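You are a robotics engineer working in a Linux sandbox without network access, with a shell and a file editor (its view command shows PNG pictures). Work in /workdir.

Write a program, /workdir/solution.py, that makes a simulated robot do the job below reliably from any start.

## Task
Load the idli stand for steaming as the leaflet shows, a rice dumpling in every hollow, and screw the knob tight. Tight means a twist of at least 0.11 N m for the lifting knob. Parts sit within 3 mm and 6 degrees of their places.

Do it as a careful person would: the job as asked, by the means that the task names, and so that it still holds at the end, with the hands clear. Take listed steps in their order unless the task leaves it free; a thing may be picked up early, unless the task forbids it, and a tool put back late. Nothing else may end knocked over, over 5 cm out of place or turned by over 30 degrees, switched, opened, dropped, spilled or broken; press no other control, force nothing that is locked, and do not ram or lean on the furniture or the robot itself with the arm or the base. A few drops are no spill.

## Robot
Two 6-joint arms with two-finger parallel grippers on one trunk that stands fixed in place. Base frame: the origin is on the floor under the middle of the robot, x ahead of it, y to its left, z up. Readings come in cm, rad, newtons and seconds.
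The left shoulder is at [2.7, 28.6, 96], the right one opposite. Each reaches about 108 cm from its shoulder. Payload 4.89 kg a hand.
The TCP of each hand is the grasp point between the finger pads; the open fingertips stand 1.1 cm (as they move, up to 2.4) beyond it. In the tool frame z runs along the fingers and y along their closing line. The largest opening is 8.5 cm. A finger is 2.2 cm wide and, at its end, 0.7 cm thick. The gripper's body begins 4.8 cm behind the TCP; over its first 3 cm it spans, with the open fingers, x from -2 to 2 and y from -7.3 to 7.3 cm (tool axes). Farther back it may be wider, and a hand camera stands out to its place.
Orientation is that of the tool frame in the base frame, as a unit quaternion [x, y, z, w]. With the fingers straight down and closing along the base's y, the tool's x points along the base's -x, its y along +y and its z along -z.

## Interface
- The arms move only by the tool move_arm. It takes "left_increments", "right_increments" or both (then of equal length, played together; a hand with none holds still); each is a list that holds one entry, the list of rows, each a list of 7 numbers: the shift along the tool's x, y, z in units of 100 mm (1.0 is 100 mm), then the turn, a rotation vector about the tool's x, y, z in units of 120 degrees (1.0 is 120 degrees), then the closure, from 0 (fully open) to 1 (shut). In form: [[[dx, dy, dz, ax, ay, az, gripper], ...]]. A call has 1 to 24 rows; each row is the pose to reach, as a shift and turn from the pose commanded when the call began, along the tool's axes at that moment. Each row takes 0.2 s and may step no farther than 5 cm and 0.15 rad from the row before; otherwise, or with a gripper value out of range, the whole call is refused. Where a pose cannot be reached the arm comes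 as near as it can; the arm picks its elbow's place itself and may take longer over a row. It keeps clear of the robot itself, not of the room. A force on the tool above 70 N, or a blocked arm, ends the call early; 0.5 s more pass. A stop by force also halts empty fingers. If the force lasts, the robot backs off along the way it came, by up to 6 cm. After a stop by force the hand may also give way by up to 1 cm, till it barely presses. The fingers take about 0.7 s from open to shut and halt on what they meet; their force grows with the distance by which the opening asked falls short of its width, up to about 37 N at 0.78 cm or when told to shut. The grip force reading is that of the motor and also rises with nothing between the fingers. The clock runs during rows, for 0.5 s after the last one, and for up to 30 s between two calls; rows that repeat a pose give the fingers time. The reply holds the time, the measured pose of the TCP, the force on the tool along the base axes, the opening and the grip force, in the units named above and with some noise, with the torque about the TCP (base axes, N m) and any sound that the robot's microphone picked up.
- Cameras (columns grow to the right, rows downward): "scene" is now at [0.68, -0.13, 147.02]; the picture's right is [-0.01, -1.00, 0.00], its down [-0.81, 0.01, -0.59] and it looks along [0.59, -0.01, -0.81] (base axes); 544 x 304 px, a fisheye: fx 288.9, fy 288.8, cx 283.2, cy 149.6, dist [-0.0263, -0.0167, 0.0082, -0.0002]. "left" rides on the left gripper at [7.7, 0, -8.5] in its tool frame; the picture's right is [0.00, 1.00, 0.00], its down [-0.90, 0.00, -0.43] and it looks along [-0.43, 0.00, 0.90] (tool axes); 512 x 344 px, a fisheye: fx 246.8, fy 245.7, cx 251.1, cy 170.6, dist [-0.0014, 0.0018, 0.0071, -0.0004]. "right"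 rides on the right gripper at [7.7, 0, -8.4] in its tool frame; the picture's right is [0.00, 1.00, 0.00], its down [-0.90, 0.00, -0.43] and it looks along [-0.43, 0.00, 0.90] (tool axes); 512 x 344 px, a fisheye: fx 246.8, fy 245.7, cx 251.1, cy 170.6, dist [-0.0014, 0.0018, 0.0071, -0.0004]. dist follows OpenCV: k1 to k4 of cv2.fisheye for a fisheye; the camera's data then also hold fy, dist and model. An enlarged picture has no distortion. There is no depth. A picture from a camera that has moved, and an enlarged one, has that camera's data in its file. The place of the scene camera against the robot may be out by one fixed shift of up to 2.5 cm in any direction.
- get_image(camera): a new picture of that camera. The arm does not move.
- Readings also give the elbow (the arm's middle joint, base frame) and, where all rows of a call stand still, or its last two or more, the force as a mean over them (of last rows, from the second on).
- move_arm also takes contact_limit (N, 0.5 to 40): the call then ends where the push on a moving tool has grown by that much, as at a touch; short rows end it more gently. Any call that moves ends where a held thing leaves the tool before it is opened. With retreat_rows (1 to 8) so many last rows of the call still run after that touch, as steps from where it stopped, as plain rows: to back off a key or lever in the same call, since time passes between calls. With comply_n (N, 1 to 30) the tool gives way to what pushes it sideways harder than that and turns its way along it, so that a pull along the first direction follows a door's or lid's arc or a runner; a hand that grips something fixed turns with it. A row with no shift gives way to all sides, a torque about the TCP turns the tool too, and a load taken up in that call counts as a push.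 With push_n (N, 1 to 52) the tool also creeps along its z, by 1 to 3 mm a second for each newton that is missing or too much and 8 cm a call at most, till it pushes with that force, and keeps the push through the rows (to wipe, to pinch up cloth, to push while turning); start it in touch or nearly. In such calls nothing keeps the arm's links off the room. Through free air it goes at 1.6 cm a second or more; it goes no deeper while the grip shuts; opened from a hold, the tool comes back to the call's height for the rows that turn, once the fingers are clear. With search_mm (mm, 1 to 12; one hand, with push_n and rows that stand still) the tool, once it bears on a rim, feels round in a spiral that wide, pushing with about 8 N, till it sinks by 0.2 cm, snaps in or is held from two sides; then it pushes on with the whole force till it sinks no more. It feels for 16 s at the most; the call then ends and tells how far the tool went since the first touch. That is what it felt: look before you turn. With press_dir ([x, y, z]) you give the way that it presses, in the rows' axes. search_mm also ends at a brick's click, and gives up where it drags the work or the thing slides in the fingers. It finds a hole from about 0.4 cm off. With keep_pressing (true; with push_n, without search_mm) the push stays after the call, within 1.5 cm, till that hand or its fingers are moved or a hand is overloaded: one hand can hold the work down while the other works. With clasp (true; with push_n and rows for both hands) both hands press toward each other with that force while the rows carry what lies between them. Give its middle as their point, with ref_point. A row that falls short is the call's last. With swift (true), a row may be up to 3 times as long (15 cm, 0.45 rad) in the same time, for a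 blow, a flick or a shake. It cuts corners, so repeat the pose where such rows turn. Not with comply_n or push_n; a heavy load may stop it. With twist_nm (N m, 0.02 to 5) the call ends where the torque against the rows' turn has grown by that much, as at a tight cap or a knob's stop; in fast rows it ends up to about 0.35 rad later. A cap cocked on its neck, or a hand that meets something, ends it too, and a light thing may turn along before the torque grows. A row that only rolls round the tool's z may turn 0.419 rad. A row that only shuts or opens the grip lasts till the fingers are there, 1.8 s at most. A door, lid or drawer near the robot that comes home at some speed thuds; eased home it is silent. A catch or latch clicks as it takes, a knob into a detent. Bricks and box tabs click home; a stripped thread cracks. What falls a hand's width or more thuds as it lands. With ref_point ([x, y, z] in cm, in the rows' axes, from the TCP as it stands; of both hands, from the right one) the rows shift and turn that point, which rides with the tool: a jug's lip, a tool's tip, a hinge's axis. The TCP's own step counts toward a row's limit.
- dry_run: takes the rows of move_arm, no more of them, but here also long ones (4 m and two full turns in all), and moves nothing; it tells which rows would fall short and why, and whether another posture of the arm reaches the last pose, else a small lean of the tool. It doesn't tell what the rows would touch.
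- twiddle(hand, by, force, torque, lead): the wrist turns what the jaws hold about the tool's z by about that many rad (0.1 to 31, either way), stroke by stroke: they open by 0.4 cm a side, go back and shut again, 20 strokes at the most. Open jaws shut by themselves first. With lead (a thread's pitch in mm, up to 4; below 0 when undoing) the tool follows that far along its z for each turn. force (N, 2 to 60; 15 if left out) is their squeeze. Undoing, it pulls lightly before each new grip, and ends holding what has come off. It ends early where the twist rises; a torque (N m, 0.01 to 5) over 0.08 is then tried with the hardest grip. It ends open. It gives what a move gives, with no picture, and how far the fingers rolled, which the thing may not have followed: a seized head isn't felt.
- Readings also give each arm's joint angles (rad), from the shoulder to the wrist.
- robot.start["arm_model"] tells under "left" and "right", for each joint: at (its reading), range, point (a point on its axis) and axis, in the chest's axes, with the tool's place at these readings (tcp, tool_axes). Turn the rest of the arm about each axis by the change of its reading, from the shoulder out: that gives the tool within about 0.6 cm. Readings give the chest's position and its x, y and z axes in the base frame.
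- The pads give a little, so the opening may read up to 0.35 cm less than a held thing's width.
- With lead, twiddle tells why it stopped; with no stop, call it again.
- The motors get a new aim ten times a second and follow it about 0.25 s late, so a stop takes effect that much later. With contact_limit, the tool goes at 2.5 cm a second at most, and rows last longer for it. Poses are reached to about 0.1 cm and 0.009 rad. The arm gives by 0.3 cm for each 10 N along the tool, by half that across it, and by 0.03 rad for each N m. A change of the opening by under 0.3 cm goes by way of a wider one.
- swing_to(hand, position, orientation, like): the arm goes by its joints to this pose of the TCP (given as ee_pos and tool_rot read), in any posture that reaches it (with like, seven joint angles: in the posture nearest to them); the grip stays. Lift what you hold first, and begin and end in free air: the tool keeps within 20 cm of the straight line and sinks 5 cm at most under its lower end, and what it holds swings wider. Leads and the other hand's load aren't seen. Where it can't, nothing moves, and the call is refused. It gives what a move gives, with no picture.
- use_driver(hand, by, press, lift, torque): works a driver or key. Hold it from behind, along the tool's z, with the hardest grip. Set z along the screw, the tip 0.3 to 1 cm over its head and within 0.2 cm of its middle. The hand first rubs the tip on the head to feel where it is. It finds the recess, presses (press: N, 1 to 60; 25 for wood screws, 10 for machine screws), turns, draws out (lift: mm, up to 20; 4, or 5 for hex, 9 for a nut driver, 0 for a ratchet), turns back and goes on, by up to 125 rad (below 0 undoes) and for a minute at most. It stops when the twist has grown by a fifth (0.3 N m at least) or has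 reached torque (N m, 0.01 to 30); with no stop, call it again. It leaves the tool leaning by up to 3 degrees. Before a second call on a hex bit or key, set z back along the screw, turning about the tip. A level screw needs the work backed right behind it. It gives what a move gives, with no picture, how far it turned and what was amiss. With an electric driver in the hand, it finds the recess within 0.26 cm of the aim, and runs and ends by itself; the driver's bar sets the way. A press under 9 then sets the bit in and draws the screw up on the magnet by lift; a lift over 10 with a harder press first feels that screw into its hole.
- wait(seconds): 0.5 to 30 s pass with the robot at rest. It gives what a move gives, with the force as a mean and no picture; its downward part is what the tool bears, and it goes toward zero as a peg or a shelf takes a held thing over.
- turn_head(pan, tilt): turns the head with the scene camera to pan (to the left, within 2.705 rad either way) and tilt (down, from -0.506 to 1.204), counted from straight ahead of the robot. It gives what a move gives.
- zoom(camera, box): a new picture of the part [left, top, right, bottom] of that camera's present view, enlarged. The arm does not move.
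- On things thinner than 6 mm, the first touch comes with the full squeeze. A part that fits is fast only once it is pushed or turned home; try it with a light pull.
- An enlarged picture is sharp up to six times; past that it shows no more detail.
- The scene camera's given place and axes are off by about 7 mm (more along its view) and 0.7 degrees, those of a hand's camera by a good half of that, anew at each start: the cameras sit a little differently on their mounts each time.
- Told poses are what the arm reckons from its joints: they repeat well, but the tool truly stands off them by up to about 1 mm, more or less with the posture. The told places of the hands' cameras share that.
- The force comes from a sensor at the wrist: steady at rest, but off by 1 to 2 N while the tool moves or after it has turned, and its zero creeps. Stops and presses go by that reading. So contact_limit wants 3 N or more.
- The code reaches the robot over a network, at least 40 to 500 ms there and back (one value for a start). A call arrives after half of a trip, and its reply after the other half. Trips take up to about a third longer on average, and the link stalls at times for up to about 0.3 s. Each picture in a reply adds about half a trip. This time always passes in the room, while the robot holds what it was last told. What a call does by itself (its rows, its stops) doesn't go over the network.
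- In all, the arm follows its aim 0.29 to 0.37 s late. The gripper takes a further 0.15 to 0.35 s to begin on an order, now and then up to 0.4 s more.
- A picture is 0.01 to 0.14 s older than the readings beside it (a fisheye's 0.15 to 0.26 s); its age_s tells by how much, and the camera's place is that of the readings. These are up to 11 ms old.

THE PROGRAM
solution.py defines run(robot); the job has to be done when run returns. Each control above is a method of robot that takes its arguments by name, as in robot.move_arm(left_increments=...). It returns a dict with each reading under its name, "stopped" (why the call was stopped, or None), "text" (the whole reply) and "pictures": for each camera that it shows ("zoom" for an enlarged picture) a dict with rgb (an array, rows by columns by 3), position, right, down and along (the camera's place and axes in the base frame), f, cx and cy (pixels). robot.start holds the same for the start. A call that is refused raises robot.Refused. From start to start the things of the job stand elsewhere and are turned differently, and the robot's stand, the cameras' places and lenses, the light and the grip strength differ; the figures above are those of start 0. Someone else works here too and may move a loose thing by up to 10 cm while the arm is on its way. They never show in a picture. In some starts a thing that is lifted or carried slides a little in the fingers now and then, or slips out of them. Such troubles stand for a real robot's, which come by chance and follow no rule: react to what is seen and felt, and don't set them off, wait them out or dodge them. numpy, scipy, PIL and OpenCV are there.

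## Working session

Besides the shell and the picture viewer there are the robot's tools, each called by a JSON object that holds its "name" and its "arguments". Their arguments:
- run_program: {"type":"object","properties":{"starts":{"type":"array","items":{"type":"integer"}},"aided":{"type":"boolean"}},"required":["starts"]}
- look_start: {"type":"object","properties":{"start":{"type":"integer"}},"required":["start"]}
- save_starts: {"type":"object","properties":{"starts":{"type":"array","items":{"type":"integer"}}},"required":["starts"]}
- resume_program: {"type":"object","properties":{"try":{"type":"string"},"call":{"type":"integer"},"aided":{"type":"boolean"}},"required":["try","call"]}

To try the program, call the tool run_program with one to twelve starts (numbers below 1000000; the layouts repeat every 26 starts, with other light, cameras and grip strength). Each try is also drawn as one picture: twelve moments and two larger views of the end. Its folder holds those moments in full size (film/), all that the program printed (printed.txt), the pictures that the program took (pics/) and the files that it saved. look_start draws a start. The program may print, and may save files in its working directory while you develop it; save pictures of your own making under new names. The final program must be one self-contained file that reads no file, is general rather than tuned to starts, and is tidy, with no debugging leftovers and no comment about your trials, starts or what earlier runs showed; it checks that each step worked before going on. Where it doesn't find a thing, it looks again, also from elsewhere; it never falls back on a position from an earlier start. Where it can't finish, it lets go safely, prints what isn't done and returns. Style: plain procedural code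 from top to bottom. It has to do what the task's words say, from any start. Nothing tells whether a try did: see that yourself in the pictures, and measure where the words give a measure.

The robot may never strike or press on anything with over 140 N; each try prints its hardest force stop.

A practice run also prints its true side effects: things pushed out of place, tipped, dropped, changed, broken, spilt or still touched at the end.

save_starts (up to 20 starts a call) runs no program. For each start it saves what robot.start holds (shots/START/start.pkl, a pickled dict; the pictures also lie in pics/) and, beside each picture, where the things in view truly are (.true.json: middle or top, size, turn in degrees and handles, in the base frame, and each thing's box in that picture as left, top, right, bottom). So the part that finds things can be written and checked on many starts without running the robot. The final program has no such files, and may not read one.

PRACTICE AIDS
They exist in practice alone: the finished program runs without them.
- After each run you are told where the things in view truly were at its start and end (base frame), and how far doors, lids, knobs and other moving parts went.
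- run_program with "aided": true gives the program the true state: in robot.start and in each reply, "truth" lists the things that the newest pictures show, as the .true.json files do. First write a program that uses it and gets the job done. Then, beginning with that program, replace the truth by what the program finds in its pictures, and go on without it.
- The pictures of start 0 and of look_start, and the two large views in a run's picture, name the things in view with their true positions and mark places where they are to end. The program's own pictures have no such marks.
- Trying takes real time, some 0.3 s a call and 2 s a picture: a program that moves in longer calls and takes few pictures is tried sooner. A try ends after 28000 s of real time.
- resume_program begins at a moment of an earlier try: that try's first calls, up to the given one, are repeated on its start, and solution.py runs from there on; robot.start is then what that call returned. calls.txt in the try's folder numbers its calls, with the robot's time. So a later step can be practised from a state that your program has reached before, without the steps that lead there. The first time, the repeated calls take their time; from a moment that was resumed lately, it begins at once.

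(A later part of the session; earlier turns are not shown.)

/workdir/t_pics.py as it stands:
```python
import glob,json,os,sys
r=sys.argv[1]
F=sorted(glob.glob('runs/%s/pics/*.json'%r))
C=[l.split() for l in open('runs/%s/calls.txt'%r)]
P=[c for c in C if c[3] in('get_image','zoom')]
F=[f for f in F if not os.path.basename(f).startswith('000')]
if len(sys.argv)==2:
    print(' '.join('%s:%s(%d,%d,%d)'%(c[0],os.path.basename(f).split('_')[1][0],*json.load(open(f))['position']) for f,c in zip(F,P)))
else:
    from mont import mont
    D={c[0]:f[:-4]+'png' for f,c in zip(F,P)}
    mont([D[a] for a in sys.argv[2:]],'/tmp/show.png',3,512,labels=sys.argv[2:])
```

View /tmp/show.png

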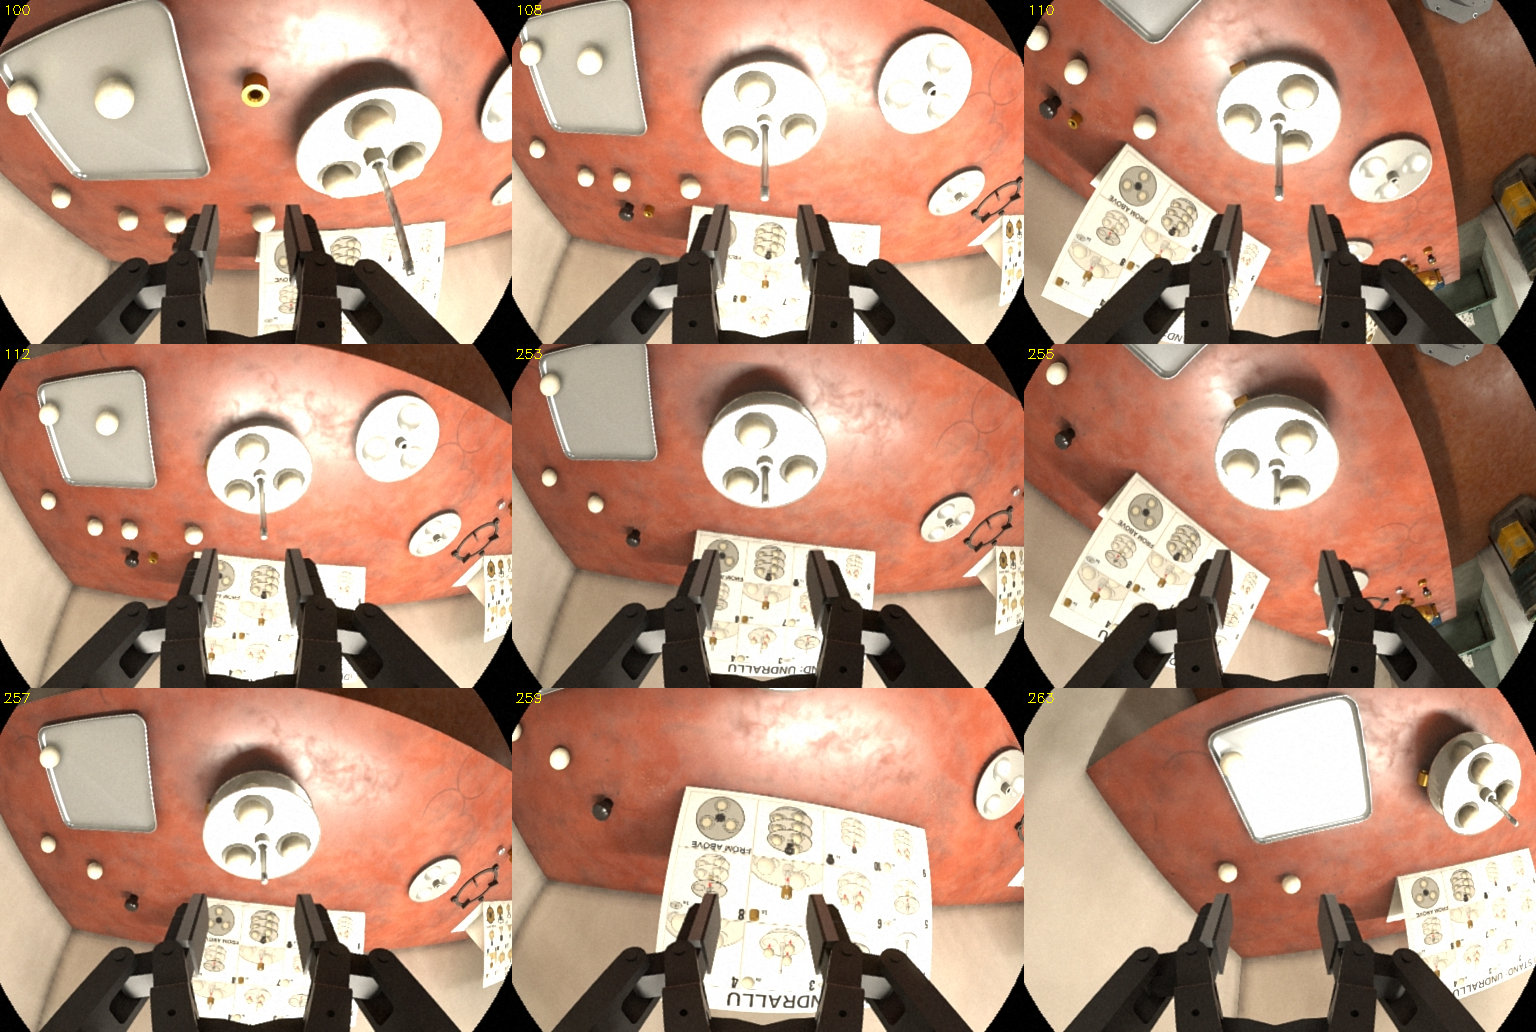

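```bash
cd /workdir && for s in 3000 3001 3005 3007 3008; do echo == $s; cat runs/043_start$s/printed.txt; python3 t_pics.py 043_start$s; done
```

```text
== 3000
Looking again, as the stand's foot could not be measured.
Looking again, as the fingers did not get hold of the plate.
Looking again, as the dumpling is not seen in its hollow.
Looking again, as the dumpling is not seen in its hollow.
Looking again, as the dumpling did not get down to its hollow.
Looking again, as the dumpling is not seen in its hollow.
The stand is loaded, and the knob took a twist of 0.18 N m.
3:z(35,34,116) 4:z(35,34,116) 5:z(36,-39,116) 6:z(36,-39,116) 7:z(36,-39,116) 9:r(74,6,100) 11:r(60,-14,97) 13:r(83,-26,99) 15:r(62,-14,109) 17:r(74,6,99) 19:r(60,-14,97) 21:r(83,-26,100) 23:r(62,-14,109) 25:r(74,6,99) 27:r(60,-14,96) 29:r(83,-26,99) 31:r(62,-14,110) 33:r(58,-23,107) 35:r(84,-21,107) 37:r(85,-46,107) 39:r(59,-45,107) 42:l(59,9,106) 44:l(83,9,107) 46:l(84,29,107) 48:l(58,29,106) 51:r(73,5,100) 53:r(59,-15,97) 55:r(81,-27,100) 57:r(61,-15,110) 59:r(73,5,100) 61:r(59,-15,96) 63:r(81,-27,99) 65:r(61,-15,109) 67:r(73,5,100) 69:r(59,-15,97) 71:r(81,-27,99) 73:r(61,-15,109) 75:r(58,-23,106) 77:r(84,-21,107) 79:r(84,-46,107) 81:r(59,-45,107) 84:l(59,9,107) 86:l(83,9,107) 88:l(84,29,107) 90:l(58,29,107) 92:l(85,8,100) 94:l(60,1,96) 96:l(67,-21,100) 98:l(62,0,109) 101:l(68,19,91) 110:r(67,-13,100) 112:r(75,-23,101) 114:r(58,-23,107) 116:r(84,-21,106) 118:r(85,-46,107) 120:r(59,-45,107) 123:l(59,9,106) 125:l(83,9,106) 127:l(84,29,107) 129:l(58,29,107) 131:l(92,39,93) 133:l(91,26,96) 135:l(90,14,94) 137:l(67,49,94) 139:l(69,36,95) 141:l(70,23,93) 143:l(72,33,93) 145:l(70,20,96) 147:l(69,8,93) 150:l(69,14,91) 156:l(76,0,96) 161:l(76,0,96) 165:r(84,-14,92) 171:r(75,0,98) 176:r(75,0,98) 179:r(67,-13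,102) 181:r(75,-24,102) 183:r(58,-23,106) 185:r(84,-21,106) 187:r(85,-46,106) 189:r(59,-45,107) 192:l(59,9,106) 194:l(83,9,106) 196:l(84,29,106) 198:l(58,29,107) 200:l(92,39,93) 202:l(91,26,95) 204:l(90,14,94) 206:l(67,49,93) 208:l(68,36,95) 210:l(70,23,93) 214:r(62,-7,93) 220:r(87,-22,98) 225:r(87,-22,98) 228:r(59,-12,93) 234:r(69,-14,98) 239:r(69,-14,98) 242:r(67,-13,102) 244:r(75,-23,102) 246:r(58,-23,107) 248:r(84,-21,107) 250:r(85,-46,107) 252:r(59,-45,106) 255:l(59,9,106) 257:l(83,9,106) 259:l(84,29,106) 261:l(58,29,107) 263:l(92,39,93) 265:l(91,26,95) 267:l(90,14,94) 269:l(67,49,94) 271:l(69,36,95) 273:l(70,23,93) 277:r(58,-22,93) 283:r(69,-14,98) 289:l(68,-2,102) 291:l(68,-15,102) 298:r(58,-23,107) 300:r(84,-21,107) 302:r(85,-46,106) 304:r(59,-45,107) 307:l(59,9,106) 309:l(83,9,107) 311:l(84,29,107) 313:l(58,29,107) 315:l(92,39,93) 317:l(91,26,95) 319:l(90,14,93) 321:l(67,49,94) 323:l(69,36,95) 325:l(70,23,94) 328:r(71,-10,93) 329:z(71,-10,93) 331:r(72,-22,96) 332:z(72,-22,96) 334:r(73,-35,94) 335:z(73,-35,94) 337:r(84,-14,94) 338:z(84,-14,94) 340:r(84,-27,96) 341:z(84,-27,96) 343:r(84,-40,94) 344:z(84,-40,94) 347:r(71,-22,91) 353:r(73,-12,97) 360:r(73,-12,97) 364:l(89,27,91) 370:l(73,-5,96) 375:l(73,-5,96) 379:r(59,-21,94) 385:r(78,-8,99) 390:r(78,-8,99) 393:r(86,-33,92) 399:r(73,-1,98) 404:r(73,-1,98) 407:r(67,-13,107) 409:r(75,-23,107) 411:r(58,-23,107) 413:r(84,-21,107) 415:r(85,-46,106) 417:r(59,-45,107) 420:l(59,9,107) 422:l(83,9,106) 424:l(84,29,106) 426:l(58,29,107) 428:l(67,49,93) 430:l(69,36,95) 432:l(70,23,94) 436:r(74,-39,93) 442:r(69,-14,98) 447:r(69,-14,98) 450:r(82,-28,91) 456:r(73,-12,97) 461:r(73,-12,97) 465:l(66,38,91) 471:l(72,-6,96) 478:l(72,-6,98) 487:l(72,-9,98) 491:r(96,-37,90) 497:r(76,-13,96) 502:r(76,-14,100) 505:r(70,-40,93) 511:r(76,-13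,98) 516:r(76,-13,102) 519:r(72,-50,93) 525:r(69,-14,98) 530:r(69,-14,102) 533:r(84,-39,94) 539:r(74,-11,100) 544:r(74,-11,105) 547:r(76,-11,105)
== 3001
Looking again, as no hand could get at the dumpling.
The stand is loaded, and the knob took a twist of 0.17 N m.
3:z(35,34,116) 4:z(35,34,116) 5:z(35,-39,116) 6:z(35,-39,116) 7:z(35,-39,116) 9:r(68,-4,99) 11:r(51,-23,96) 13:r(72,-37,99) 15:r(53,-23,110) 17:r(58,-23,107) 19:r(84,-21,107) 21:r(84,-46,107) 23:r(59,-45,107) 26:l(59,9,106) 28:l(83,9,107) 30:l(84,29,106) 32:l(58,29,106) 34:l(81,-1,100) 36:l(55,-5,96) 38:l(59,-28,99) 40:l(57,-6,110) 43:l(61,15,91) 46:l(61,16,91) 52:l(66,-16,96) 57:l(66,-16,96) 61:r(54,-21,92) 64:r(55,-20,93) 70:r(71,-7,98) 75:r(71,-7,98) 78:r(64,-8,93) 81:r(76,-31,92) 87:r(75,-32,98) 92:r(75,-32,98) 95:r(64,-7,92) 101:r(62,-21,98) 106:r(62,-21,98) 109:r(79,-26,91) 115:r(66,-20,97) 120:r(66,-20,97) 124:l(81,19,91) 130:l(66,-15,96) 135:l(66,-15,96) 143:l(66,-16,96) 147:r(51,-33,92) 150:r(51,-33,92) 156:r(71,-7,98) 161:r(71,-7,98) 164:r(62,-43,93) 170:r(74,-32,98) 175:r(74,-32,98) 178:r(81,-44,92) 184:r(62,-21,98) 189:r(62,-21,98) 192:r(75,-47,91) 198:r(66,-20,97) 203:r(66,-20,97) 207:l(65,34,91) 213:l(66,-14,96) 218:l(66,-14,97) 222:r(51,-52,92) 228:r(69,-19,98) 233:r(69,-19,102) 236:r(91,-52,93) 242:r(69,-21,98) 247:r(69,-21,102) 250:r(66,-20,102) 259:r(60,-19,111) 261:r(67,-30,111) 263:r(60,-19,112) 265:r(67,-30,112) 267:r(58,-23,107) 269:r(84,-21,106) 271:r(84,-46,107) 273:r(59,-45,107) 276:l(59,9,106) 278:l(83,9,107) 280:l(84,29,106) 282:l(58,29,107) 286:r(74,-40,92) 292:r(62,-18,98) 297:r(62,-18,102) 300:r(76,-4,96) 306:r(68,-17,101) 311:r(68,-17,106) 314:r(69,-17,105)
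== 3005
Looking again, as no hand could get at the dumpling.
Looking again, as the knob is not seen on the rod.
The stand is loaded, and the knob took a twist of 0.17 N m.
3:z(35,34,116) 4:z(35,34,116) 5:z(35,-40,116) 6:z(35,-40,116) 7:z(35,-40,116) 9:r(75,8,100) 11:r(61,-12,97) 13:r(84,-24,100) 15:r(63,-12,109) 17:r(58,-23,106) 19:r(84,-21,107) 21:r(84,-46,106) 23:r(59,-45,107) 26:l(59,9,106) 28:l(83,9,106) 30:l(84,29,107) 32:l(58,29,106) 34:l(86,11,99) 36:l(61,3,96) 38:l(68,-18,99) 40:l(63,2,110) 43:l(68,17,91) 46:l(69,17,91) 52:l(73,-4,96) 57:l(73,-4,96) 61:r(84,-15,93) 64:r(85,-16,93) 70:r(77,3,98) 75:r(77,3,98) 78:r(74,-22,92) 84:r(85,-19,98) 89:r(85,-19,98) 92:r(66,-21,92) 95:r(59,-11,92) 98:r(59,-12,93) 104:r(70,-10,98) 109:r(70,-10,98) 112:r(61,-6,91) 118:r(74,-9,97) 123:r(74,-9,97) 127:l(87,32,91) 133:l(74,-2,96) 138:l(74,-2,96) 142:r(67,-22,92) 148:r(77,3,98) 153:r(77,3,98) 156:r(81,-32,94) 162:r(80,-4,99) 167:r(80,-4,99) 170:r(86,-31,93) 176:r(70,-10,98) 181:r(70,-10,98) 184:r(58,-20,91) 190:r(74,-9,97) 195:r(74,-9,97) 199:l(63,36,91) 205:l(73,-2,96) 210:l(74,-2,98) 214:r(94,-41,93) 220:r(77,-8,98) 225:r(77,-8,102) 228:r(82,-50,93) 234:r(77,-10,98) 239:r(77,-10,103) 242:r(74,-9,102) 252:r(59,-9,111) 254:r(68,-18,111) 256:r(59,-9,112) 258:r(68,-18,112) 260:r(58,-23,107) 262:r(84,-21,107) 264:r(84,-46,107) 266:r(59,-45,107) 269:l(59,9,106) 271:l(83,9,106) 273:l(84,29,107) 275:l(58,29,107) 279:r(84,-9,93) 285:r(60,-8,98) 290:r(61,-8,102) 293:r(87,-41,94) 299:r(66,-6,100) 304:r(66,-6,105) 306:r(59,-9,112) 308:r(68,-18,112) 311:r(68,-6,105)
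== 3007
Looking again, as the fingers did not get hold of the plate.
The stand is loaded, and the knob took a twist of 0.17 N m.
3:z(35,34,116) 4:z(35,34,116) 5:z(36,-39,116) 6:z(36,-39,116) 7:z(36,-39,116) 9:r(84,-4,100) 11:r(66,-23,97) 13:r(87,-38,100) 15:r(68,-22,109) 17:r(58,-23,107) 19:r(84,-21,106) 21:r(85,-46,107) 23:r(59,-45,107) 26:l(59,9,106) 28:l(84,9,106) 30:l(84,29,106) 32:l(58,29,106) 36:r(80,-21,98) 45:r(71,-23,100) 47:r(77,-34,101) 50:l(84,1,100) 52:l(66,-8,97) 54:l(62,-25,99) 56:l(67,-9,110) 59:l(77,8,90) 65:l(78,-15,95) 70:l(78,-15,95) 74:r(70,-14,92) 80:r(88,-35,98) 85:r(88,-35,98) 89:r(88,-34,92) 95:r(80,-11,98) 100:r(80,-11,98) 103:r(61,-22,92) 109:r(73,-23,98) 114:r(73,-23,98) 117:r(82,-1,92) 123:r(77,-22,97) 128:r(77,-22,97) 132:l(58,5,90) 141:r(71,-23,102) 143:r(77,-34,102) 145:r(58,-23,107) 147:r(84,-21,106) 149:r(85,-46,107) 151:r(59,-45,106) 154:l(59,9,107) 156:l(83,9,107) 158:l(84,29,106) 160:l(58,29,107) 162:l(64,44,94) 164:l(65,32,95) 166:l(66,19,93) 168:l(73,22,93) 170:l(69,10,95) 172:l(66,-1,93) 175:l(66,6,90) 181:l(78,-14,96) 186:l(78,-14,95) 190:r(61,-14,94) 196:r(83,-19,99) 201:r(83,-19,99) 204:r(60,-8,92) 210:r(80,-11,98) 215:r(81,-11,98) 218:r(51,-41,93) 224:r(73,-23,98) 229:r(73,-23,98) 232:r(67,-19,91) 238:r(77,-22,97) 243:r(77,-22,97) 247:l(64,40,90) 253:l(78,-15,95) 258:l(78,-15,97) 262:r(81,-54,92) 268:r(80,-25,98) 273:r(80,-25,102) 276:r(68,-55,92) 282:r(80,-23,98) 287:r(80,-23,102) 290:r(55,-51,92) 296:r(73,-23,98) 301:r(73,-23,102) 304:r(86,-44,94) 310:r(78,-22,100) 315:r(78,-22,105) 318:r(80,-22,105)
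== 3008
Looking again, as the fingers did not get hold of the plate.
Looking again, as the plate slipped out of the fingers.
The stand is loaded, and the knob took a twist of 0.18 N m.
3:z(35,34,116) 4:z(35,34,116) 5:z(35,-39,116) 6:z(35,-39,116) 7:z(35,-39,116) 9:r(77,1,100) 11:r(61,-18,96) 13:r(83,-32,100) 15:r(63,-18,110) 17:r(58,-23,107) 19:r(84,-21,107) 21:r(84,-46,106) 23:r(59,-45,107) 26:l(59,9,106) 28:l(83,9,107) 30:l(84,29,107) 32:l(58,29,106) 34:l(85,5,99) 36:l(64,-3,97) 38:l(65,-23,99) 40:l(66,-4,109) 43:l(65,11,91) 49:l(76,-9,96) 54:l(76,-9,96) 58:r(80,-28,92) 64:r(79,-3,98) 69:r(79,-4,98) 72:r(58,-20,93) 78:r(86,-27,98) 83:r(86,-27,98) 86:r(77,-34,92) 92:r(72,-17,98) 97:r(72,-17,98) 100:r(66,-22,92) 106:r(76,-16,97) 113:r(76,-16,97) 117:l(87,21,91) 123:l(78,-6,96) 128:l(79,-6,96) 136:l(79,-5,96) 140:r(57,-25,93) 146:r(79,-3,98) 151:r(79,-4,98) 154:r(84,-38,94) 160:r(81,-12,99) 165:r(82,-12,99) 168:r(65,-38,93) 174:r(72,-17,98) 179:r(72,-17,98) 182:r(90,-42,91) 188:r(76,-16,97) 193:r(76,-16,97) 197:l(64,32,91) 206:r(70,-17,107) 208:r(77,-28,107) 210:r(58,-23,107) 212:r(84,-21,107) 214:r(84,-46,106) 216:r(59,-45,107) 219:l(59,9,106) 221:l(83,9,107) 223:l(84,29,106) 225:l(58,29,107) 227:l(64,44,93) 229:l(64,31,95) 231:l(65,18,93) 234:l(63,37,91) 243:r(70,-17,107) 245:r(77,-28,107) 247:r(58,-23,107) 249:r(84,-21,107) 251:r(84,-46,107) 253:r(59,-45,106) 256:l(59,9,106) 258:l(83,9,107) 260:l(84,29,106) 262:l(58,29,106) 264:l(63,44,93) 266:l(64,31,95) 268:l(64,18,93) 271:l(63,37,91) 277:l(75,-13,96) 282:l(75,-13,98) 286:r(50,-32,93) 292:r(79,-16,98) 297:r(79,-16,102) 300:r(82,-53,93) 306:r(79,-18,98) 311:r(79,-18,102) 314:r(60,-47,93) 320:r(72,-17,98) 325:r(72,-17,102) 328:r(90,-48,93) 334:r(76,-16,99) 339:r(76,-16,104) 342:r(79,-16,105)
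```

```bash
cd /workdir && python3 t_pics.py 043_start3000 9 11 13 15 101 176 239 283 404
```

```text
(no output)
```

View /tmp/show.png

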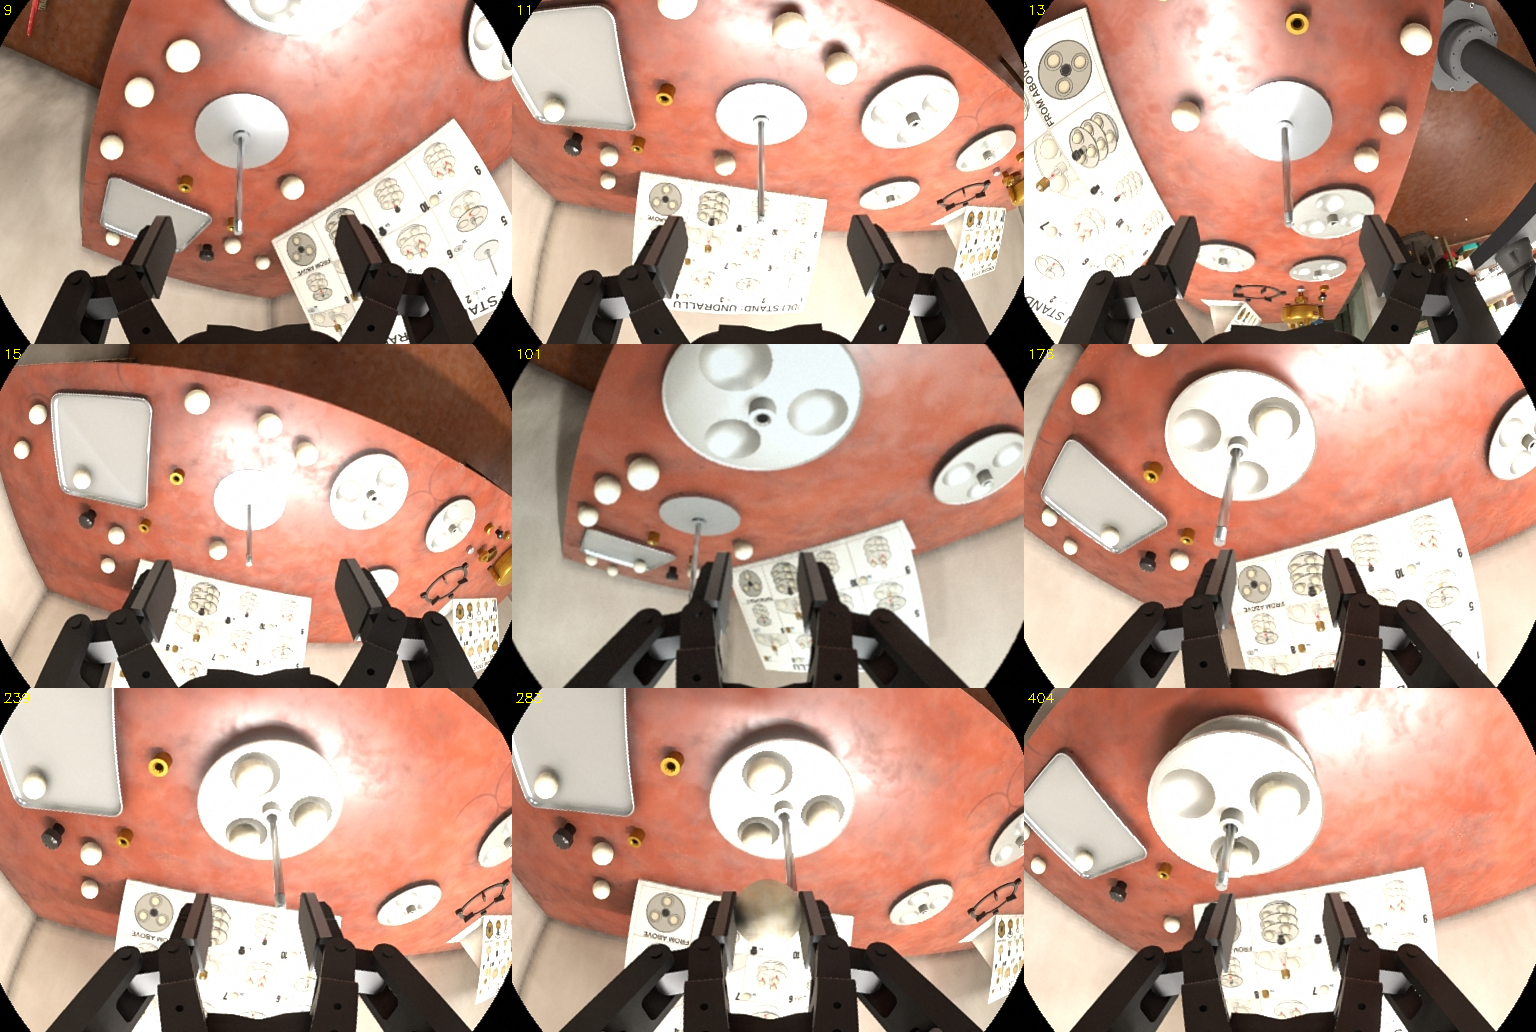

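```bash
cd /workdir && cat dev_trace.py; cat logs.py; cat build.py; cat /tmp/rep.py; cat dev_place.py; cat t_slips.py | head -40
```

```text
import pickle,sys,builtins,traceback
TR=open('trace.txt','w')
def print(*a):
    builtins.print(*a,file=TR);TR.flush()
    if a and str(a[0]).startswith(('Not','Looking','The hands')): builtins.print(*a)
LOG=[];TRUTH=[[]]
def _fmt(v):
    if isinstance(v,np.ndarray):
        if v.size>9: return ''
        if v.shape==(5,): return '[%.1f %.1f %.2f h%.0f l%.0f]'%(*v[:3],*(v[3:]/DEG))
        if v.shape==(3,3): return '(yaw %.1f tilt %.1f)'%(yaw_of(v)/DEG,np.arccos(min(v[2,2],1))/DEG)
        return str(np.round(v,2))
    if isinstance(v,(float,np.floating)): return '%.2f'%v
    if isinstance(v,dict) and 'told' in v: return ''
    if isinstance(v,dict): return _fmt(v['base']) if 'base' in v else ''
    if isinstance(v,(tuple,list)): return ' '.join(filter(None,map(_fmt,v)))[:160]
    if callable(v): return ''
    return str(v).replace('the force on the tool changed by as much as was asked; the commanded pose now l','contact|').split('|')[0][:130]
JOB=[None]
def _trace(name,only=None):
    if name not in globals(): return
    f=globals()[name]
    def g(*a,**k):
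        if isinstance(a[0],dict) and 'robot' in a[0]: JOB[0]=a[0]
        r=f(*a,**k)
        if only is None or only(r): print('%6.1f #%d'%(JOB[0]['now']['time'],ROBOT[0].n),name,*(['q%.2f'%QUAL[0]] if name in('measure','check_stand','count_if_on_rod') else []),_fmt([x for x in a if not isinstance(x,list)]),'->',_fmt(r))
        return r
    globals()[name]=g
for n in 'take_stock measure check_stand take_hold lower choose fit_mount count_if_on_rod hollow_scores find_round set_down turn_plate shift_stand twist_after resting_pose examine stand_up find_leaning lay_flat'.split(): _trace(n)
_pr=plan_righting
def plan_righting(*a):
    r=_pr(*a);print('   plan_righting',_fmt(r));return r
_pl=plan_lifting
def plan_lifting(*a):
    r=_pl(*a);print('   plan_lifting',_fmt(r));return r
for n in ('send',): _trace(n,lambda r:r)
_fit=fit
def fit(*a,**k):
    r=_fit(*a,**k);QUAL[0]=r[2];return r
QUAL=[0]
ROBOT=[None]
class Spy:
    def __init__(s,r): s.r=r;s.n=0;s.start=r.start;s.Refused=r.Refused
    def __getattr__(s,name):
        f=getattr(s.r,name)
        def g(**k):
            r=f(**k);s.n+=1
            if name=='twiddle': print('   twiddle',r['stopped'],r.get('fingers rolled'),r[k['hand']+'_ee_pos'],r[k['hand']+'_ft_torque'],r[k['hand']+'_wrist_force'])
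            if r.get('sound') or 'sound' in r['text']: print('   SOUND',[l for l in r['text'].split('\n') if 'sound' in l])
            if name in('get_image','zoom'):
                j=JOB[0];p={a:b for a,b in list(r['pictures'].values())[0].items() if a!='rgb'}
                fr=sys._getframe(2);fr=fr.f_back if fr.f_code.co_name=='view' else fr;T=r.get('truth') or []
                LOG.append(dict(tag=fr.f_code.co_name,n=s.n,cam=k['camera'],pic=p,truth=T,
                    now={a:b for a,b in j['now'].items() if a not in('pictures','text','truth','arm_model')},
                    job=pickle.loads(pickle.dumps({a:b for a,b in j.items() if a not in('robot','now')}))))
                if j['held'] and name=='get_image' and k['camera']==j['hand']:
                    h=k['camera'];P=np.array(j['now'][h+'_ee_pos']);A=tool_axes(j,h);kd=j['held']
                    c=[t for t in T if kd in t['name']]
                    if c:
                        t=min(c,key=lambda t:np.linalg.norm(np.array(t['centre'])-P))
                        nom=P+A@GRIP[kd][0]+[0,0,dict(plate=1.4,spacer=.95,knob=1.75,dumpling=1.68,foot=7.55)[kd]-GRIP[kd][1]]
                        d=np.array(t['centre'])-nom;hd=pose_of(j,h)[3]
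                        print('      held %s: ahead %.2f side %.2f up %.2f tilt %d yaw %d w %.2f'%(kd,d@bearing(hd),d@bearing(hd+np.pi/2),d[2],t['tilt'],t['yaw']-hd/DEG,j['now'][h+'_grip_width']))
                st=[t for t in T if t['name']=='stand foot']
                if st and j['plates'] and name=='get_image':
                    c=np.array(st[0]['centre']);on=[t for t in T if gap(t['centre'],c)<8 and t['centre'][2]>top_plate(j)[2] and t is not st[0]]
                    if on and not j['held']: print('      true:',c[:2],*['| %s r%.1f z%.1f y%d t%d'%(t['name'].split()[1][:2],gap(t['centre'],c),t['centre'][2],t['yaw']-90 if 'plate' in t['name'] else np.degrees(np.arctan2(*(np.array(t['centre'])-c)[1::-1])),t['tilt']) for t in on])
            return r
        return g
_run=run
def run(robot):
    ROBOT[0]=Spy(robot)
    _ls=load_stand
    def ls(job):
        JOB[0]=job
        return _ls(job)
    globals()['load_stand']=ls
    try: _run(ROBOT[0])
    except Exception: builtins.print(traceback.format_exc()[-600:]);print(traceback.format_exc())
    finally:
        pickle.dump(LOG,open('log.pkl','wb'))
_ta=twist_after
def twist_after(job,hand,turn):
    r=_ta(job,hand,turn);print('      force',job['now'][hand+'_wrist_force']);return r
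import pickle,glob,os,json,numpy as np
from PIL import Image
import core
from core import *
def entries(d):
    L=pickle.load(open(d+'/log.pkl','rb'))
    F=[f for f in sorted(glob.glob(d+'/pics/*.png')) if not os.path.basename(f).startswith('000')]
    assert len(F)==len(L),(d,len(F),len(L))
    for e,f in zip(L,F):
        e['file']=f;e['job']['now']=e['now']
    return L
def pic_of(e,mount=None):
    j=e['job'];h=e['cam']
    raw=dict(e['pic'],rgb=np.array(Image.open(e['file']).convert('RGB')))
    p=mounted(prepared(raw,tool_axes(j,h)),j['mount'][h] if mount is None else mount)
    return toned(p,j['table'][h]) if h in j['table'] else p
def foot(e):
    s=[t for t in e['truth'] if t['name']=='stand foot'];return s[0] if s else None
def on_stand(e,kind):
    s=foot(e)
    return sorted([t for t in e['truth'] if kind in t['name'] and s and gap(t['centre'],s['centre'])<(1 if kind!='dumpling' else 6)],key=lambda t:t['centre'][2])
def surveys(L):
    cur=[]
    for e in L:
        if e['tag']=='close_pictures':
            cur.append(e)
            if len(cur)==8: yield cur;cur=[]
        else: cur=[]
def survey_pics(g):
    pics=[]
    for e in g:
        p=pic_of(e);p['rgb'][FINGERS_ROW:]=p['colour'][FINGERS_ROW:]=np.nan;pics.append(toned(p,e['job']['table'][e['cam']]))
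    return pics
import sys,glob
parts=[open(f).read().strip('\n') for f in sorted(glob.glob('src/*.py'))]
parts+=[open(f).read().strip('\n') for f in sys.argv[1:]]
open('solution.py','w').write('\n\n\n'.join(parts)+'\n')
open('core.py','w').write('\n\n\n'.join(parts[:len(parts)-len(sys.argv[1:])])+'\n')
import glob,os
os.chdir('/workdir')
def rep(a,b):
    f=[f for f in sorted(glob.glob('src/*.py')) if a in open(f).read()]
    assert len(f)==1,(a,f)
    s=open(f[0]).read();assert s.count(a)==1,a
    open(f[0],'w').write(s.replace(a,b))
def _truth(kind,near):
    c=[t for e in LOG[-3:] for t in e['truth'] if kind in t['name']][::-1]
    t=min(c,key=lambda t:gap(t['centre'],near)) if c else None
    return t
_ex=examine
def examine(job,thing):
    r=_ex(job,thing);t=_truth(thing['kind'],thing['base']);print('   TRUE',t and (t['centre'],t['tilt'],t['yaw']),'est',_fmt(thing['base']),_fmt(r))
    return r
def _carry(job,thing,hand,pick,put):
    hover(job,hand,thing['kind'],raised(pick,HOVER));take_hold(job,hand,thing['kind'],pick)
    job['origin']=thing['base']=on_support(job,put[:3]+2.3*axes_of(put)[:,2])
    go(job,hand,[raised(pick,6)]);travel(job,hand,raised(put,6));lower(job,put,3);let_go(job,raised(put,HOVER))
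def _lay(job,thing):
    for _ in range(3):
        ax=examine(job,thing)
        if ax[2]<.9: return ax
        P=[_pr(job,h,thing,bearing(np.round((straight_heading(h,thing['base'])+d)/(6*DEG))*6*DEG),False) for h in job['axis'] for d in (0,.6,-.6)]
        _carry(job,thing,*max(P,key=lambda p:p[0])[1:])
    raise RuntimeError('test: not laid')
def _place(job,thing,rng,mode):
    ax=_lay(job,thing)
    sc,hand,pick,_=_pr(job,'right',thing,ax,True)
    tr=([dict(centre=job['tray'],yaw=job['tray'][2]/DEG)]+[t for e in LOG for t in e['truth'] if 'tray' in t['name']])[-1]
    print('TRAY',tr['centre'],tr['yaw'],np.round(job['tray'],2))
    for _ in range(300):
        hd=rng.uniform(-1,1)*1.5+straight_heading(hand,thing['base']);a=bearing(hd+np.pi/2)
        if mode=='stand':
            spot=job['stand']+rng.uniform(7.6,9)*bearing(np.array(rng.uniform(0,2*np.pi)))
        else:
            ang=np.array(tr['yaw']*DEG+rng.integers(4)*np.pi/2);n=bearing(ang);c=abs(a@n)
            sup=.95*c+1.03*np.sqrt(1-c*c)
            spot=np.array([*tr['centre'][:2],TABLE])+n*((10.05+sup) if mode=='out' else (9.0-sup))+rng.uniform(-7,7)*bearing(ang+np.pi/2)
        put=poses_at([*spot[:2],TABLE+PINCH_H],np.array([.7,0,2.37]),hd,pick[4]);put[:,2]+=.4*np.sin(pick[4])
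        if spot[0]>62 and spot[1]>job['wall']+4 and grip_scores(job,hand,'spacer',put,HOVER,obstacles(job,thing))[0]>0: break
    else: raise RuntimeError('test: no place')
    print('PLACE',mode,_fmt(spot),'stand',_fmt(job['stand']))
    _carry(job,thing,hand,pick,put[0]);thing['base']=on_support(job,spot)
_lsd=load_stand
def load_stand(job):
    JOB[0]=job
    rng=np.random.default_rng(int(abs(job['now']['left_ee_pos'][0])*100))
    try:
        get_bearings(job)
        if gap(stand_spot(job),job['stand'])>0: shift_stand(job,stand_spot(job))
    except RuntimeError as e:
        print('Looking',e);get_bearings(job)
    try:
        calibrate(job,'left')
        S=[t for t in job['things'] if t['kind']=='spacer']
        _place(job,S[0],rng,rng.choice(['out','out','in']))
        if rng.uniform()<.6: _place(job,S[1],rng,'stand')
        else:
            K=[t for t in job['things'] if t['kind']=='knob'][0]
            for _ in range(100):
                spot=job['stand']+9.8*bearing(np.array(rng.uniform(-1.3,1.3)))
                if distances(job,spot,obstacles(job,K))>3.2 and gap(spot,shoulder('right'))<98: break
            job['things']=[t for t in job['things']];g=fetch(job,'knob',spot);h=job['hand'];p=grip_poses('knob',spot,*g)[0]
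            travel(job,h,raised(p,HOVER));lower(job,p);let_go(job,raised(p,HOVER));note(job,'knob',spot+[3,0,0],np.eye(3));print('PLACE knob',_fmt(spot))
    except RuntimeError as e:
        print('Not placed',e)
    print('TEST BEGINS')
    return _lsd(job)
import glob,json,os,sys,numpy as np
from mont import mont
ims=[];labs=[]
for d in sorted(glob.glob('runs/03[5689]*')):
    msgs=[l.strip() for l in open(d+'/printed.txt') if l.startswith('Looking')]
    if not any('slipped' in m for m in msgs): continue
    F=[f for f in sorted(glob.glob(d+'/pics/*.json')) if not os.path.basename(f).startswith('000')]
    C=[l.split() for l in open(d+'/calls.txt')];P=[c for c in C if c[3] in('get_image','zoom')]
    pos=[np.array(json.load(open(f))['position']) for f in F]
    starts=[i for i,p in enumerate(pos) if np.linalg.norm(p-[58.5,-23.5,107])<1.5][1:]
    k=0
    for i in starts:
        if int(P[i][0])-int(P[i-1][0])>2 and pos[i-1][2]<100: continue
        if k>=len(msgs): break
        if 'slipped' in msgs[k]:
            n0=int(P[i-3][0]);print(d,msgs[k][18:],'pick cam',pos[i-3].round(),'calls',n0,[round(float(C[n][1])-float(C[n-1][1]),1) for n in range(n0,int(P[i-2][0]))], 'next',[(P[j][0],*pos[j].round().astype(int).tolist()) for j in range(i+8,i+11)])
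        k+=1
```

```bash
cd /workdir && python3 build.py dev_trace.py
```

```text
(no output)
```

{"name": "run_program", "arguments": {"starts": [3000,3001,3005], "aided": true}}

```text
start 3000: the program ran to its end; ended at 1249 s after 508 calls; force stops 0; side effects: none; picture: runs/044_start3000/film.png
truly, at the start (base frame, cm): stand foot middle [83.9, -9.4, 81.5], turned -86.0 degrees; idli plate middle [76.7, 11.0, 75.4], turned -112.0 degrees; rice dumpling middle [68.8, -20.4, 75.7], turned -106.0 degrees; rice dumpling middle [81.0, -56.6, 75.7], turned 161.0 degrees; rice dumpling middle [107.8, -38.0, 75.7], turned 147.0 degrees; brass spacer middle [81.5, -21.9, 74.9], turned -16.0 degrees; idli plate middle [78.4, 37.9, 75.4], turned 76.0 degrees; rice dumpling middle [97.2, -34.2, 75.7], turned -70.0 degrees; rice dumpling middle [72.8, -3.3, 75.7], turned -126.0 degrees; rice dumpling middle [73.4, -50.3, 75.7], turned 42.0 degrees; brass spacer middle [93.4, -27.7, 74.9], turned 41.0 degrees; idli plate middle [101.7, 26.9, 75.4], turned -36.0 degrees; rice dumpling middle [70.1, -9.8, 75.7], turned 63.0 degrees; rice dumpling middle [84.9, -40.3, 76.1], turned 25.0 degrees; rice dumpling middle [95.3, -12.9, 75.7], turned 63.0 degrees; lifting knob middle [94.2, -40.5, 75.7], turned 33.0 degrees
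truly, at the end (base frame, cm): stand foot middle [83.9, -9.4, 81.5], turned -86.0 degrees; idli plate middle [83.9, -9.4, 77.0], turned -67.0 degrees; rice dumpling middle [84.3, -5.2, 82.3], turned -142.0 degrees; rice dumpling middle [79.8, -11.2, 87.0], turned -149.0 degrees; rice dumpling middle [84.4, -5.2, 87.0], turned -161.0 degrees; idli plate middle [83.8, -9.4, 86.4], turned 52.0 degrees; rice dumpling middle [87.2, -12.2, 87.0], turned 114.0 degrees; brass spacer middle [83.9, -9.4, 84.0], turned 53.0 degrees; idli plate middle [83.8, -9.4, 81.7], turned -67.0 degrees; rice dumpling middle [79.7, -11.2, 77.6], turned 58.0 degrees; rice dumpling middle [79.8, -11.2, 82.3], turned 49.0 degrees; rice dumpling middle [84.4, -5.1, 77.6], turned 22.0 degrees; lifting knob middle [83.9, -9.4, 89.5], turned 31.0 degrees
Looking again, as the stand's foot could not be measured.
Looking again, as the dumpling is not seen in its hollow.
Looking again, as the dumpling is not seen in its hollow.
Looking again, as the dumpling did not get down to its hollow.
Looking again, as the dumpling is not seen in its hollow.
Looking again, as the dumpling is not seen in its hollow.
Looking again, as the dumpling is not seen in its hollow.

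start 3001: the program ran to its end; ended at 918 s after 381 calls; force stops 0; side effects: none; picture: runs/044_start3001/film.png
truly, at the start (base frame, cm): stand foot middle [77.6, -19.4, 81.5], turned -96.0 degrees; idli plate middle [70.7, 9.1, 75.4], turned -94.0 degrees; rice dumpling middle [65.9, -19.4, 75.7], turned 67.0 degrees; rice dumpling middle [62.8, -33.7, 75.8], turned 44.0 degrees; rice dumpling middle [72.9, -46.0, 76.1], turned 161.0 degrees; brass spacer middle [82.1, -55.4, 74.9], turned 156.0 degrees; idli plate middle [77.2, 34.0, 75.4], turned 176.0 degrees; rice dumpling middle [102.0, -55.5, 75.7], turned 128.0 degrees; rice dumpling middle [62.5, -53.5, 75.7], turned 110.0 degrees; rice dumpling middle [75.7, -30.3, 75.7], turned -140.0 degrees; brass spacer middle [91.1, -26.3, 74.9], turned 163.0 degrees; idli plate middle [92.1, 14.8, 75.4], turned -87.0 degrees; rice dumpling middle [74.5, -4.0, 75.7], turned 51.0 degrees; rice dumpling middle [87.1, -31.8, 75.7], turned -4.0 degrees; rice dumpling middle [91.9, -47.5, 75.7], turned 1.0 degrees; lifting knob middle [85.6, -3.7, 75.7], turned 65.0 degrees
truly, at the end (base frame, cm): stand foot middle [77.6, -19.3, 81.5], turned -97.0 degrees; idli plate middle [77.6, -19.3, 77.0], turned -83.0 degrees; rice dumpling middle [79.1, -15.3, 77.6], turned 14.0 degrees; rice dumpling middle [73.2, -19.9, 82.3], turned -175.0 degrees; idli plate middle [77.7, -19.4, 86.4], turned 155.0 degrees; rice dumpling middle [73.2, -19.8, 87.0], turned 149.0 degrees; rice dumpling middle [80.2, -23.1, 87.0], turned 101.0 degrees; idli plate middle [77.6, -19.3, 81.7], turned -85.0 degrees; rice dumpling middle [79.3, -15.5, 82.3], turned -13.0 degrees; rice dumpling middle [73.1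, -19.9, 77.6], turned 7.0 degrees; rice dumpling middle [79.6, -15.4, 87.0], turned 33.0 degrees; lifting knob middle [77.6, -19.3, 89.5], turned -110.0 degrees
Looking again, as the dumpling is not seen in its hollow.
Looking again, as the knob slipped out of the fingers.

start 3005: the program ran to its end; ended at 915 s after 379 calls; force stops 0; side effects: none; picture: runs/044_start3005/film.png
truly, at the start (base frame, cm): stand foot middle [85.4, -6.4, 81.5], turned -89.0 degrees; idli plate middle [80.2, 11.6, 75.4], turned -87.0 degrees; rice dumpling middle [97.4, -31.5, 75.7], turned -57.0 degrees; rice dumpling middle [91.4, -33.0, 75.7], turned -79.0 degrees; rice dumpling middle [70.3, -9.3, 75.7], turned 155.0 degrees; brass spacer middle [72.0, -2.8, 74.9], turned 48.0 degrees; idli plate middle [75.5, 36.4, 75.4], turned 64.0 degrees; rice dumpling middle [78.3, -21.2, 75.7], turned 159.0 degrees; rice dumpling middle [95.4, -7.5, 75.7], turned -59.0 degrees; rice dumpling middle [85.8, -20.9, 75.7], turned -51.0 degrees; brass spacer middle [69.7, -18.9, 74.9], turned -137.0 degrees; idli plate middle [99.3, 30.7, 75.4], turned -177.0 degrees; rice dumpling middle [93.1, -53.5, 75.7], turned -161.0 degrees; rice dumpling middle [96.0, -14.7, 75.7], turned -115.0 degrees; rice dumpling middle [105.1, -42.9, 75.7], turned -161.0 degrees; lifting knob middle [97.2, -42.3, 75.7], turned -4.0 degrees
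truly, at the end (base frame, cm): stand foot middle [76.1, -4.3, 81.5], turned -92.0 degrees; idli plate middle [76.1, -4.4, 77.0], turned -76.0 degrees; rice dumpling middle [71.9, -5.6, 82.3], turned -49.0 degrees; rice dumpling middle [79.2, -7.5, 82.3], turned -13.0 degrees; rice dumpling middle [71.8, -5.5, 77.6], turned 154.0 degrees; brass spacer middle [76.2, -4.3, 79.3], turned 37.0 degrees; idli plate middle [76.1, -4.4, 86.4], turned 44.0 degrees; rice dumpling middle [77.3, -0.1, 82.3], turned 110.0 degrees; rice dumpling middle [71.9, -5.6, 87.0], turned -63.0 degrees; brass spacer middle [76.1, -4.4, 84.0], turned -133.0 degrees; idli plate middle [76.2, -4.3, 81.7], turned 164.0 degrees; rice dumpling middle [79.1, -7.6, 87.0], turned -147.0 degrees; rice dumpling middle [77.2, -0.2, 77.6], turned -164.0 degrees; rice dumpling middle [77.4, -0.3, 87.0], turned -125.0 degrees; lifting knob middle [76.1, -4.3, 89.5], turned -5.0 degrees
Looking again, as the fingers did not get hold of the plate.
Looking again, as no hand could get at the dumpling.
```

```bash
cd /workdir && grep -n -E "fit_mount|Looking" runs/044_start3000/trace.txt | cut -c1-220 | head -40; echo; grep -n -B6 -A6 "no hand could" runs/044_start3005/trace.txt | cut -c1-260; echo; grep -n -B8 "did not get hold" runs/044_start3005/trace.txt | cut -c1-260; echo; grep -n -B8 -A10 "not seen in" runs/044_start3001/trace.txt | cut -c1-260
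```

```text
5:  28.4 #15 fit_mount [85.  -8.4 74. ] -> [ 0.17 -0.31 -0.74 -0.    0.01  0.  ] [84.04 -9.46 74.  ] 0.47
7:  33.3 #17 fit_mount [85.  -8.4 74. ] -> [ 0.16 -0.24 -0.75  0.    0.01  0.  ] [84.03 -9.46 74.  ] 0.48
9:  37.8 #19 fit_mount [85.  -8.4 74. ] -> [ 0.15 -0.24 -0.6   0.    0.01  0.  ] [84.03 -9.46 74.  ] 0.47
11:  42.3 #21 fit_mount [85.  -8.4 74. ] -> [ 0.18 -0.31 -0.6  -0.    0.01 -0.  ] [84.02 -9.44 74.  ] 0.46
13:  47.2 #23 fit_mount [85.  -8.4 74. ] -> [ 0.17 -0.25 -0.62  0.    0.01  0.  ] [84.02 -9.44 74.  ] 0.47
15:  52.1 #25 fit_mount [85.  -8.4 74. ] -> [ 0.16 -0.29 -0.58 -0.    0.01  0.  ] [84.03 -9.42 74.  ] 0.47
17:  56.6 #27 fit_mount [85.  -8.4 74. ] -> [ 0.18 -0.28 -0.61 -0.    0.01  0.  ] [84.03 -9.42 74.  ] 0.47
19:  61.2 #29 fit_mount [85.  -8.4 74. ] -> [ 0.17 -0.32 -0.61 -0.    0.01  0.  ] [84.03 -9.43 74.  ] 0.47
21:  66.0 #31 fit_mount [85.  -8.4 74. ] -> [ 0.19 -0.33 -0.56 -0.    0.01  0.  ] [84.03 -9.42 74.  ] 0.42
22:Looking again, as the stand's foot could not be measured.
27: 119.5 #57 fit_mount [83.8 -9.6 74. ] -> [ 0.32 -0.23 -0.56  0.    0.01  0.01] [84.06 -9.43 74.  ] 0.56
33: 170.7 #82 fit_mount [84.06 -9.43 74.  ] -> [ 0.24 -0.17  0.2  -0.   -0.   -0.  ] [83.97 -9.37 74.  ] 0.82
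55:Looking again, as the dumpling is not seen in its hollow.
91:Looking again, as the dumpling is not seen in its hollow.
117:Looking again, as the dumpling did not get down to its hollow.
180:Looking again, as the dumpling is not seen in its hollow.
206:Looking again, as the dumpling is not seen in its hollow.
280:Looking again, as the dumpling is not seen in its hollow.

208- 600.3 #298 hollow_scores [76.13 -4.7  85.  ] (yaw 76.2 tilt 0.0) 0 -> [1.6  0.37 1.51]
209-      true: [76.1 -4.5] | pl r0.1 z86.4 y-43 t0 | du r4.4 z87.0 y-44 t0 | du r4.1 z87.0 y74 t0
210- 603.5 #300 count_if_on_rod q0.28 knob -> False
211- 603.5 #300 find_round plate [76.13 -4.7  85.  ] 11 -> [76.11 -4.64 85.  ] (yaw 76.8 tilt 0.0) 0.48
212- 603.5 #300 hollow_scores [76.08 -4.66 85.01] (yaw 77.0 tilt 0.0) 0 -> [1.7  0.46 1.57]
213- 603.5 #300 shift_stand [76.  -4.5 74. ] -> None
214:Looking again, as no hand could get at the dumpling.
215-      true: [76.1 -4.5] | pl r0.1 z86.4 y-43 t0 | du r4.4 z87.0 y-44 t0 | du r4.1 z87.0 y74 t0
216- 606.9 #302 count_if_on_rod q0.39 knob -> False
217- 606.9 #302 find_round plate [76.1  -4.68 85.  ] 11 -> [76.12 -4.69 85.  ] (yaw 76.6 tilt 0.0) 0.49
218- 606.9 #302 hollow_scores [76.12 -4.72 84.99] (yaw 76.3 tilt 0.0) 0 -> [1.58 0.43 1.55]
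219-      true: [76.1 -4.5] | pl r0.1 z86.4 y-43 t0 | du r4.4 z87.0 y-44 t0 | du r4.1 z87.0 y74 t0
220- 610.1 #304 count_if_on_rod q0.41 knob -> False

74- 243.5 #122 lower [85.1 -6.5 81.24 h15 l27] -> -0.00
75-      true: [85.4 -6.4] | pl r0.0 z77.0 y-163 t0 | du r4.5 z77.6 y-161 t0 | sp r0.0 z79.3 y0 t0 | du r4.5 z77.6 y-45 t0 | du r4.3 z77.6 y77 t0
76- 247.2 #125 count_if_on_rod q0.53 spacer -> True
77- 247.2 #125 check_stand q0.52  -> [85.29 -6.58 75.62] (yaw 76.2 tilt 2.0)
78- 247.2 #125 choose plate [85.35 -6.46 80.3 ] 1.33 -> 1.68 [98.2 30.8 78.06 h-3 l36] [84.8 -6.3 84.36 h-19 l36] left [98.87 30.81 74.  ]
79-      true: [85.4 -6.4] | pl r0.0 z77.0 y-163 t0 | du r4.5 z77.6 y-161 t0 | sp r0.0 z79.3 y0 t0 | du r4.5 z77.6 y-45 t0 | du r4.3 z77.6 y77 t0
80- 258.2 #129 find_round plate [98.87 30.81 74.  ] 2 -> [99.31 30.78 74.  ] (yaw 92.2 tilt 0.0) 0.61
81- 258.2 #129 measure q0.11 [99.31 30.78 74.  ] -> True
82:Looking again, as the fingers did not get hold of the plate.

28- 116.5 #61 measure q0.72 [ 65.79 -19.33  74.  ] -> True
29- 123.9 #64 take_hold right dumpling [65.3 -19.4 76.98 h8 l22] -> None
30-      held dumpling: ahead -0.01 side 0.05 up 0.03 tilt 1 yaw 59 w 3.53
31- 129.2 #67 check_stand q0.58  -> [ 77.42 -19.39  75.57] (yaw 68.1 tilt 0.3)
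32- 137.6 #69 lower [78.7 -14.9 79.75 h-46 l22] 4 -> -0.37
33-      true: [ 77.6 -19.4] | pl r0.0 z77.0 y-172 t0 | du r4.4 z77.6 y69 t0
34- 141.4 #72 check_stand q0.59  -> [ 77.44 -19.39  75.57] (yaw 68.1 tilt 0.5)
35- 141.4 #72 hollow_scores [ 77.44 -19.39  75.57] (yaw 68.1 tilt 0.5) 0 -> [0.94 0.57 0.5 ]
36:Looking again, as the dumpling is not seen in its hollow.
37-      true: [ 77.6 -19.4] | pl r0.0 z77.0 y-172 t0 | du r4.4 z77.6 y69 t0
38- 146.0 #75 find_round plate [ 77.52 -19.32  75.6 ] 11 -> [ 77.46 -19.39  75.6 ] (yaw 68.3 tilt 0.0) 0.56
39- 146.0 #75 hollow_scores [ 77.43 -19.44  75.59] (yaw 67.8 tilt 0.0) 0 -> [1.56 0.46 0.32]
40-      true: [ 77.6 -19.4] | pl r0.0 z77.0 y-172 t0 | du r4.4 z77.6 y69 t0
41- 149.3 #77 find_round plate [ 77.43 -19.44  75.6 ] 11 -> [ 77.51 -19.39  75.6 ] (yaw 68.2 tilt 0.0) 0.52
42- 149.3 #77 hollow_scores [ 77.47 -19.43  75.59] (yaw 68.4 tilt 0.0) 0 -> [1.67 0.5  0.52]
43-      true: [ 77.6 -19.4] | pl r0.0 z77.0 y-172 t0 | du r4.4 z77.6 y69 t0
44-      true: [ 77.6 -19.4] | pl r0.0 z77.0 y-172 t0 | du r4.4 z77.6 y69 t0
45-      true: [ 77.6 -19.4] | pl r0.0 z77.0 y-172 t0 | du r4.4 z77.6 y69 t0
46-      true: [ 77.6 -19.4] | pl r0.0 z77.0 y-172 t0 | du r4.4 z77.6 y69 t0
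```

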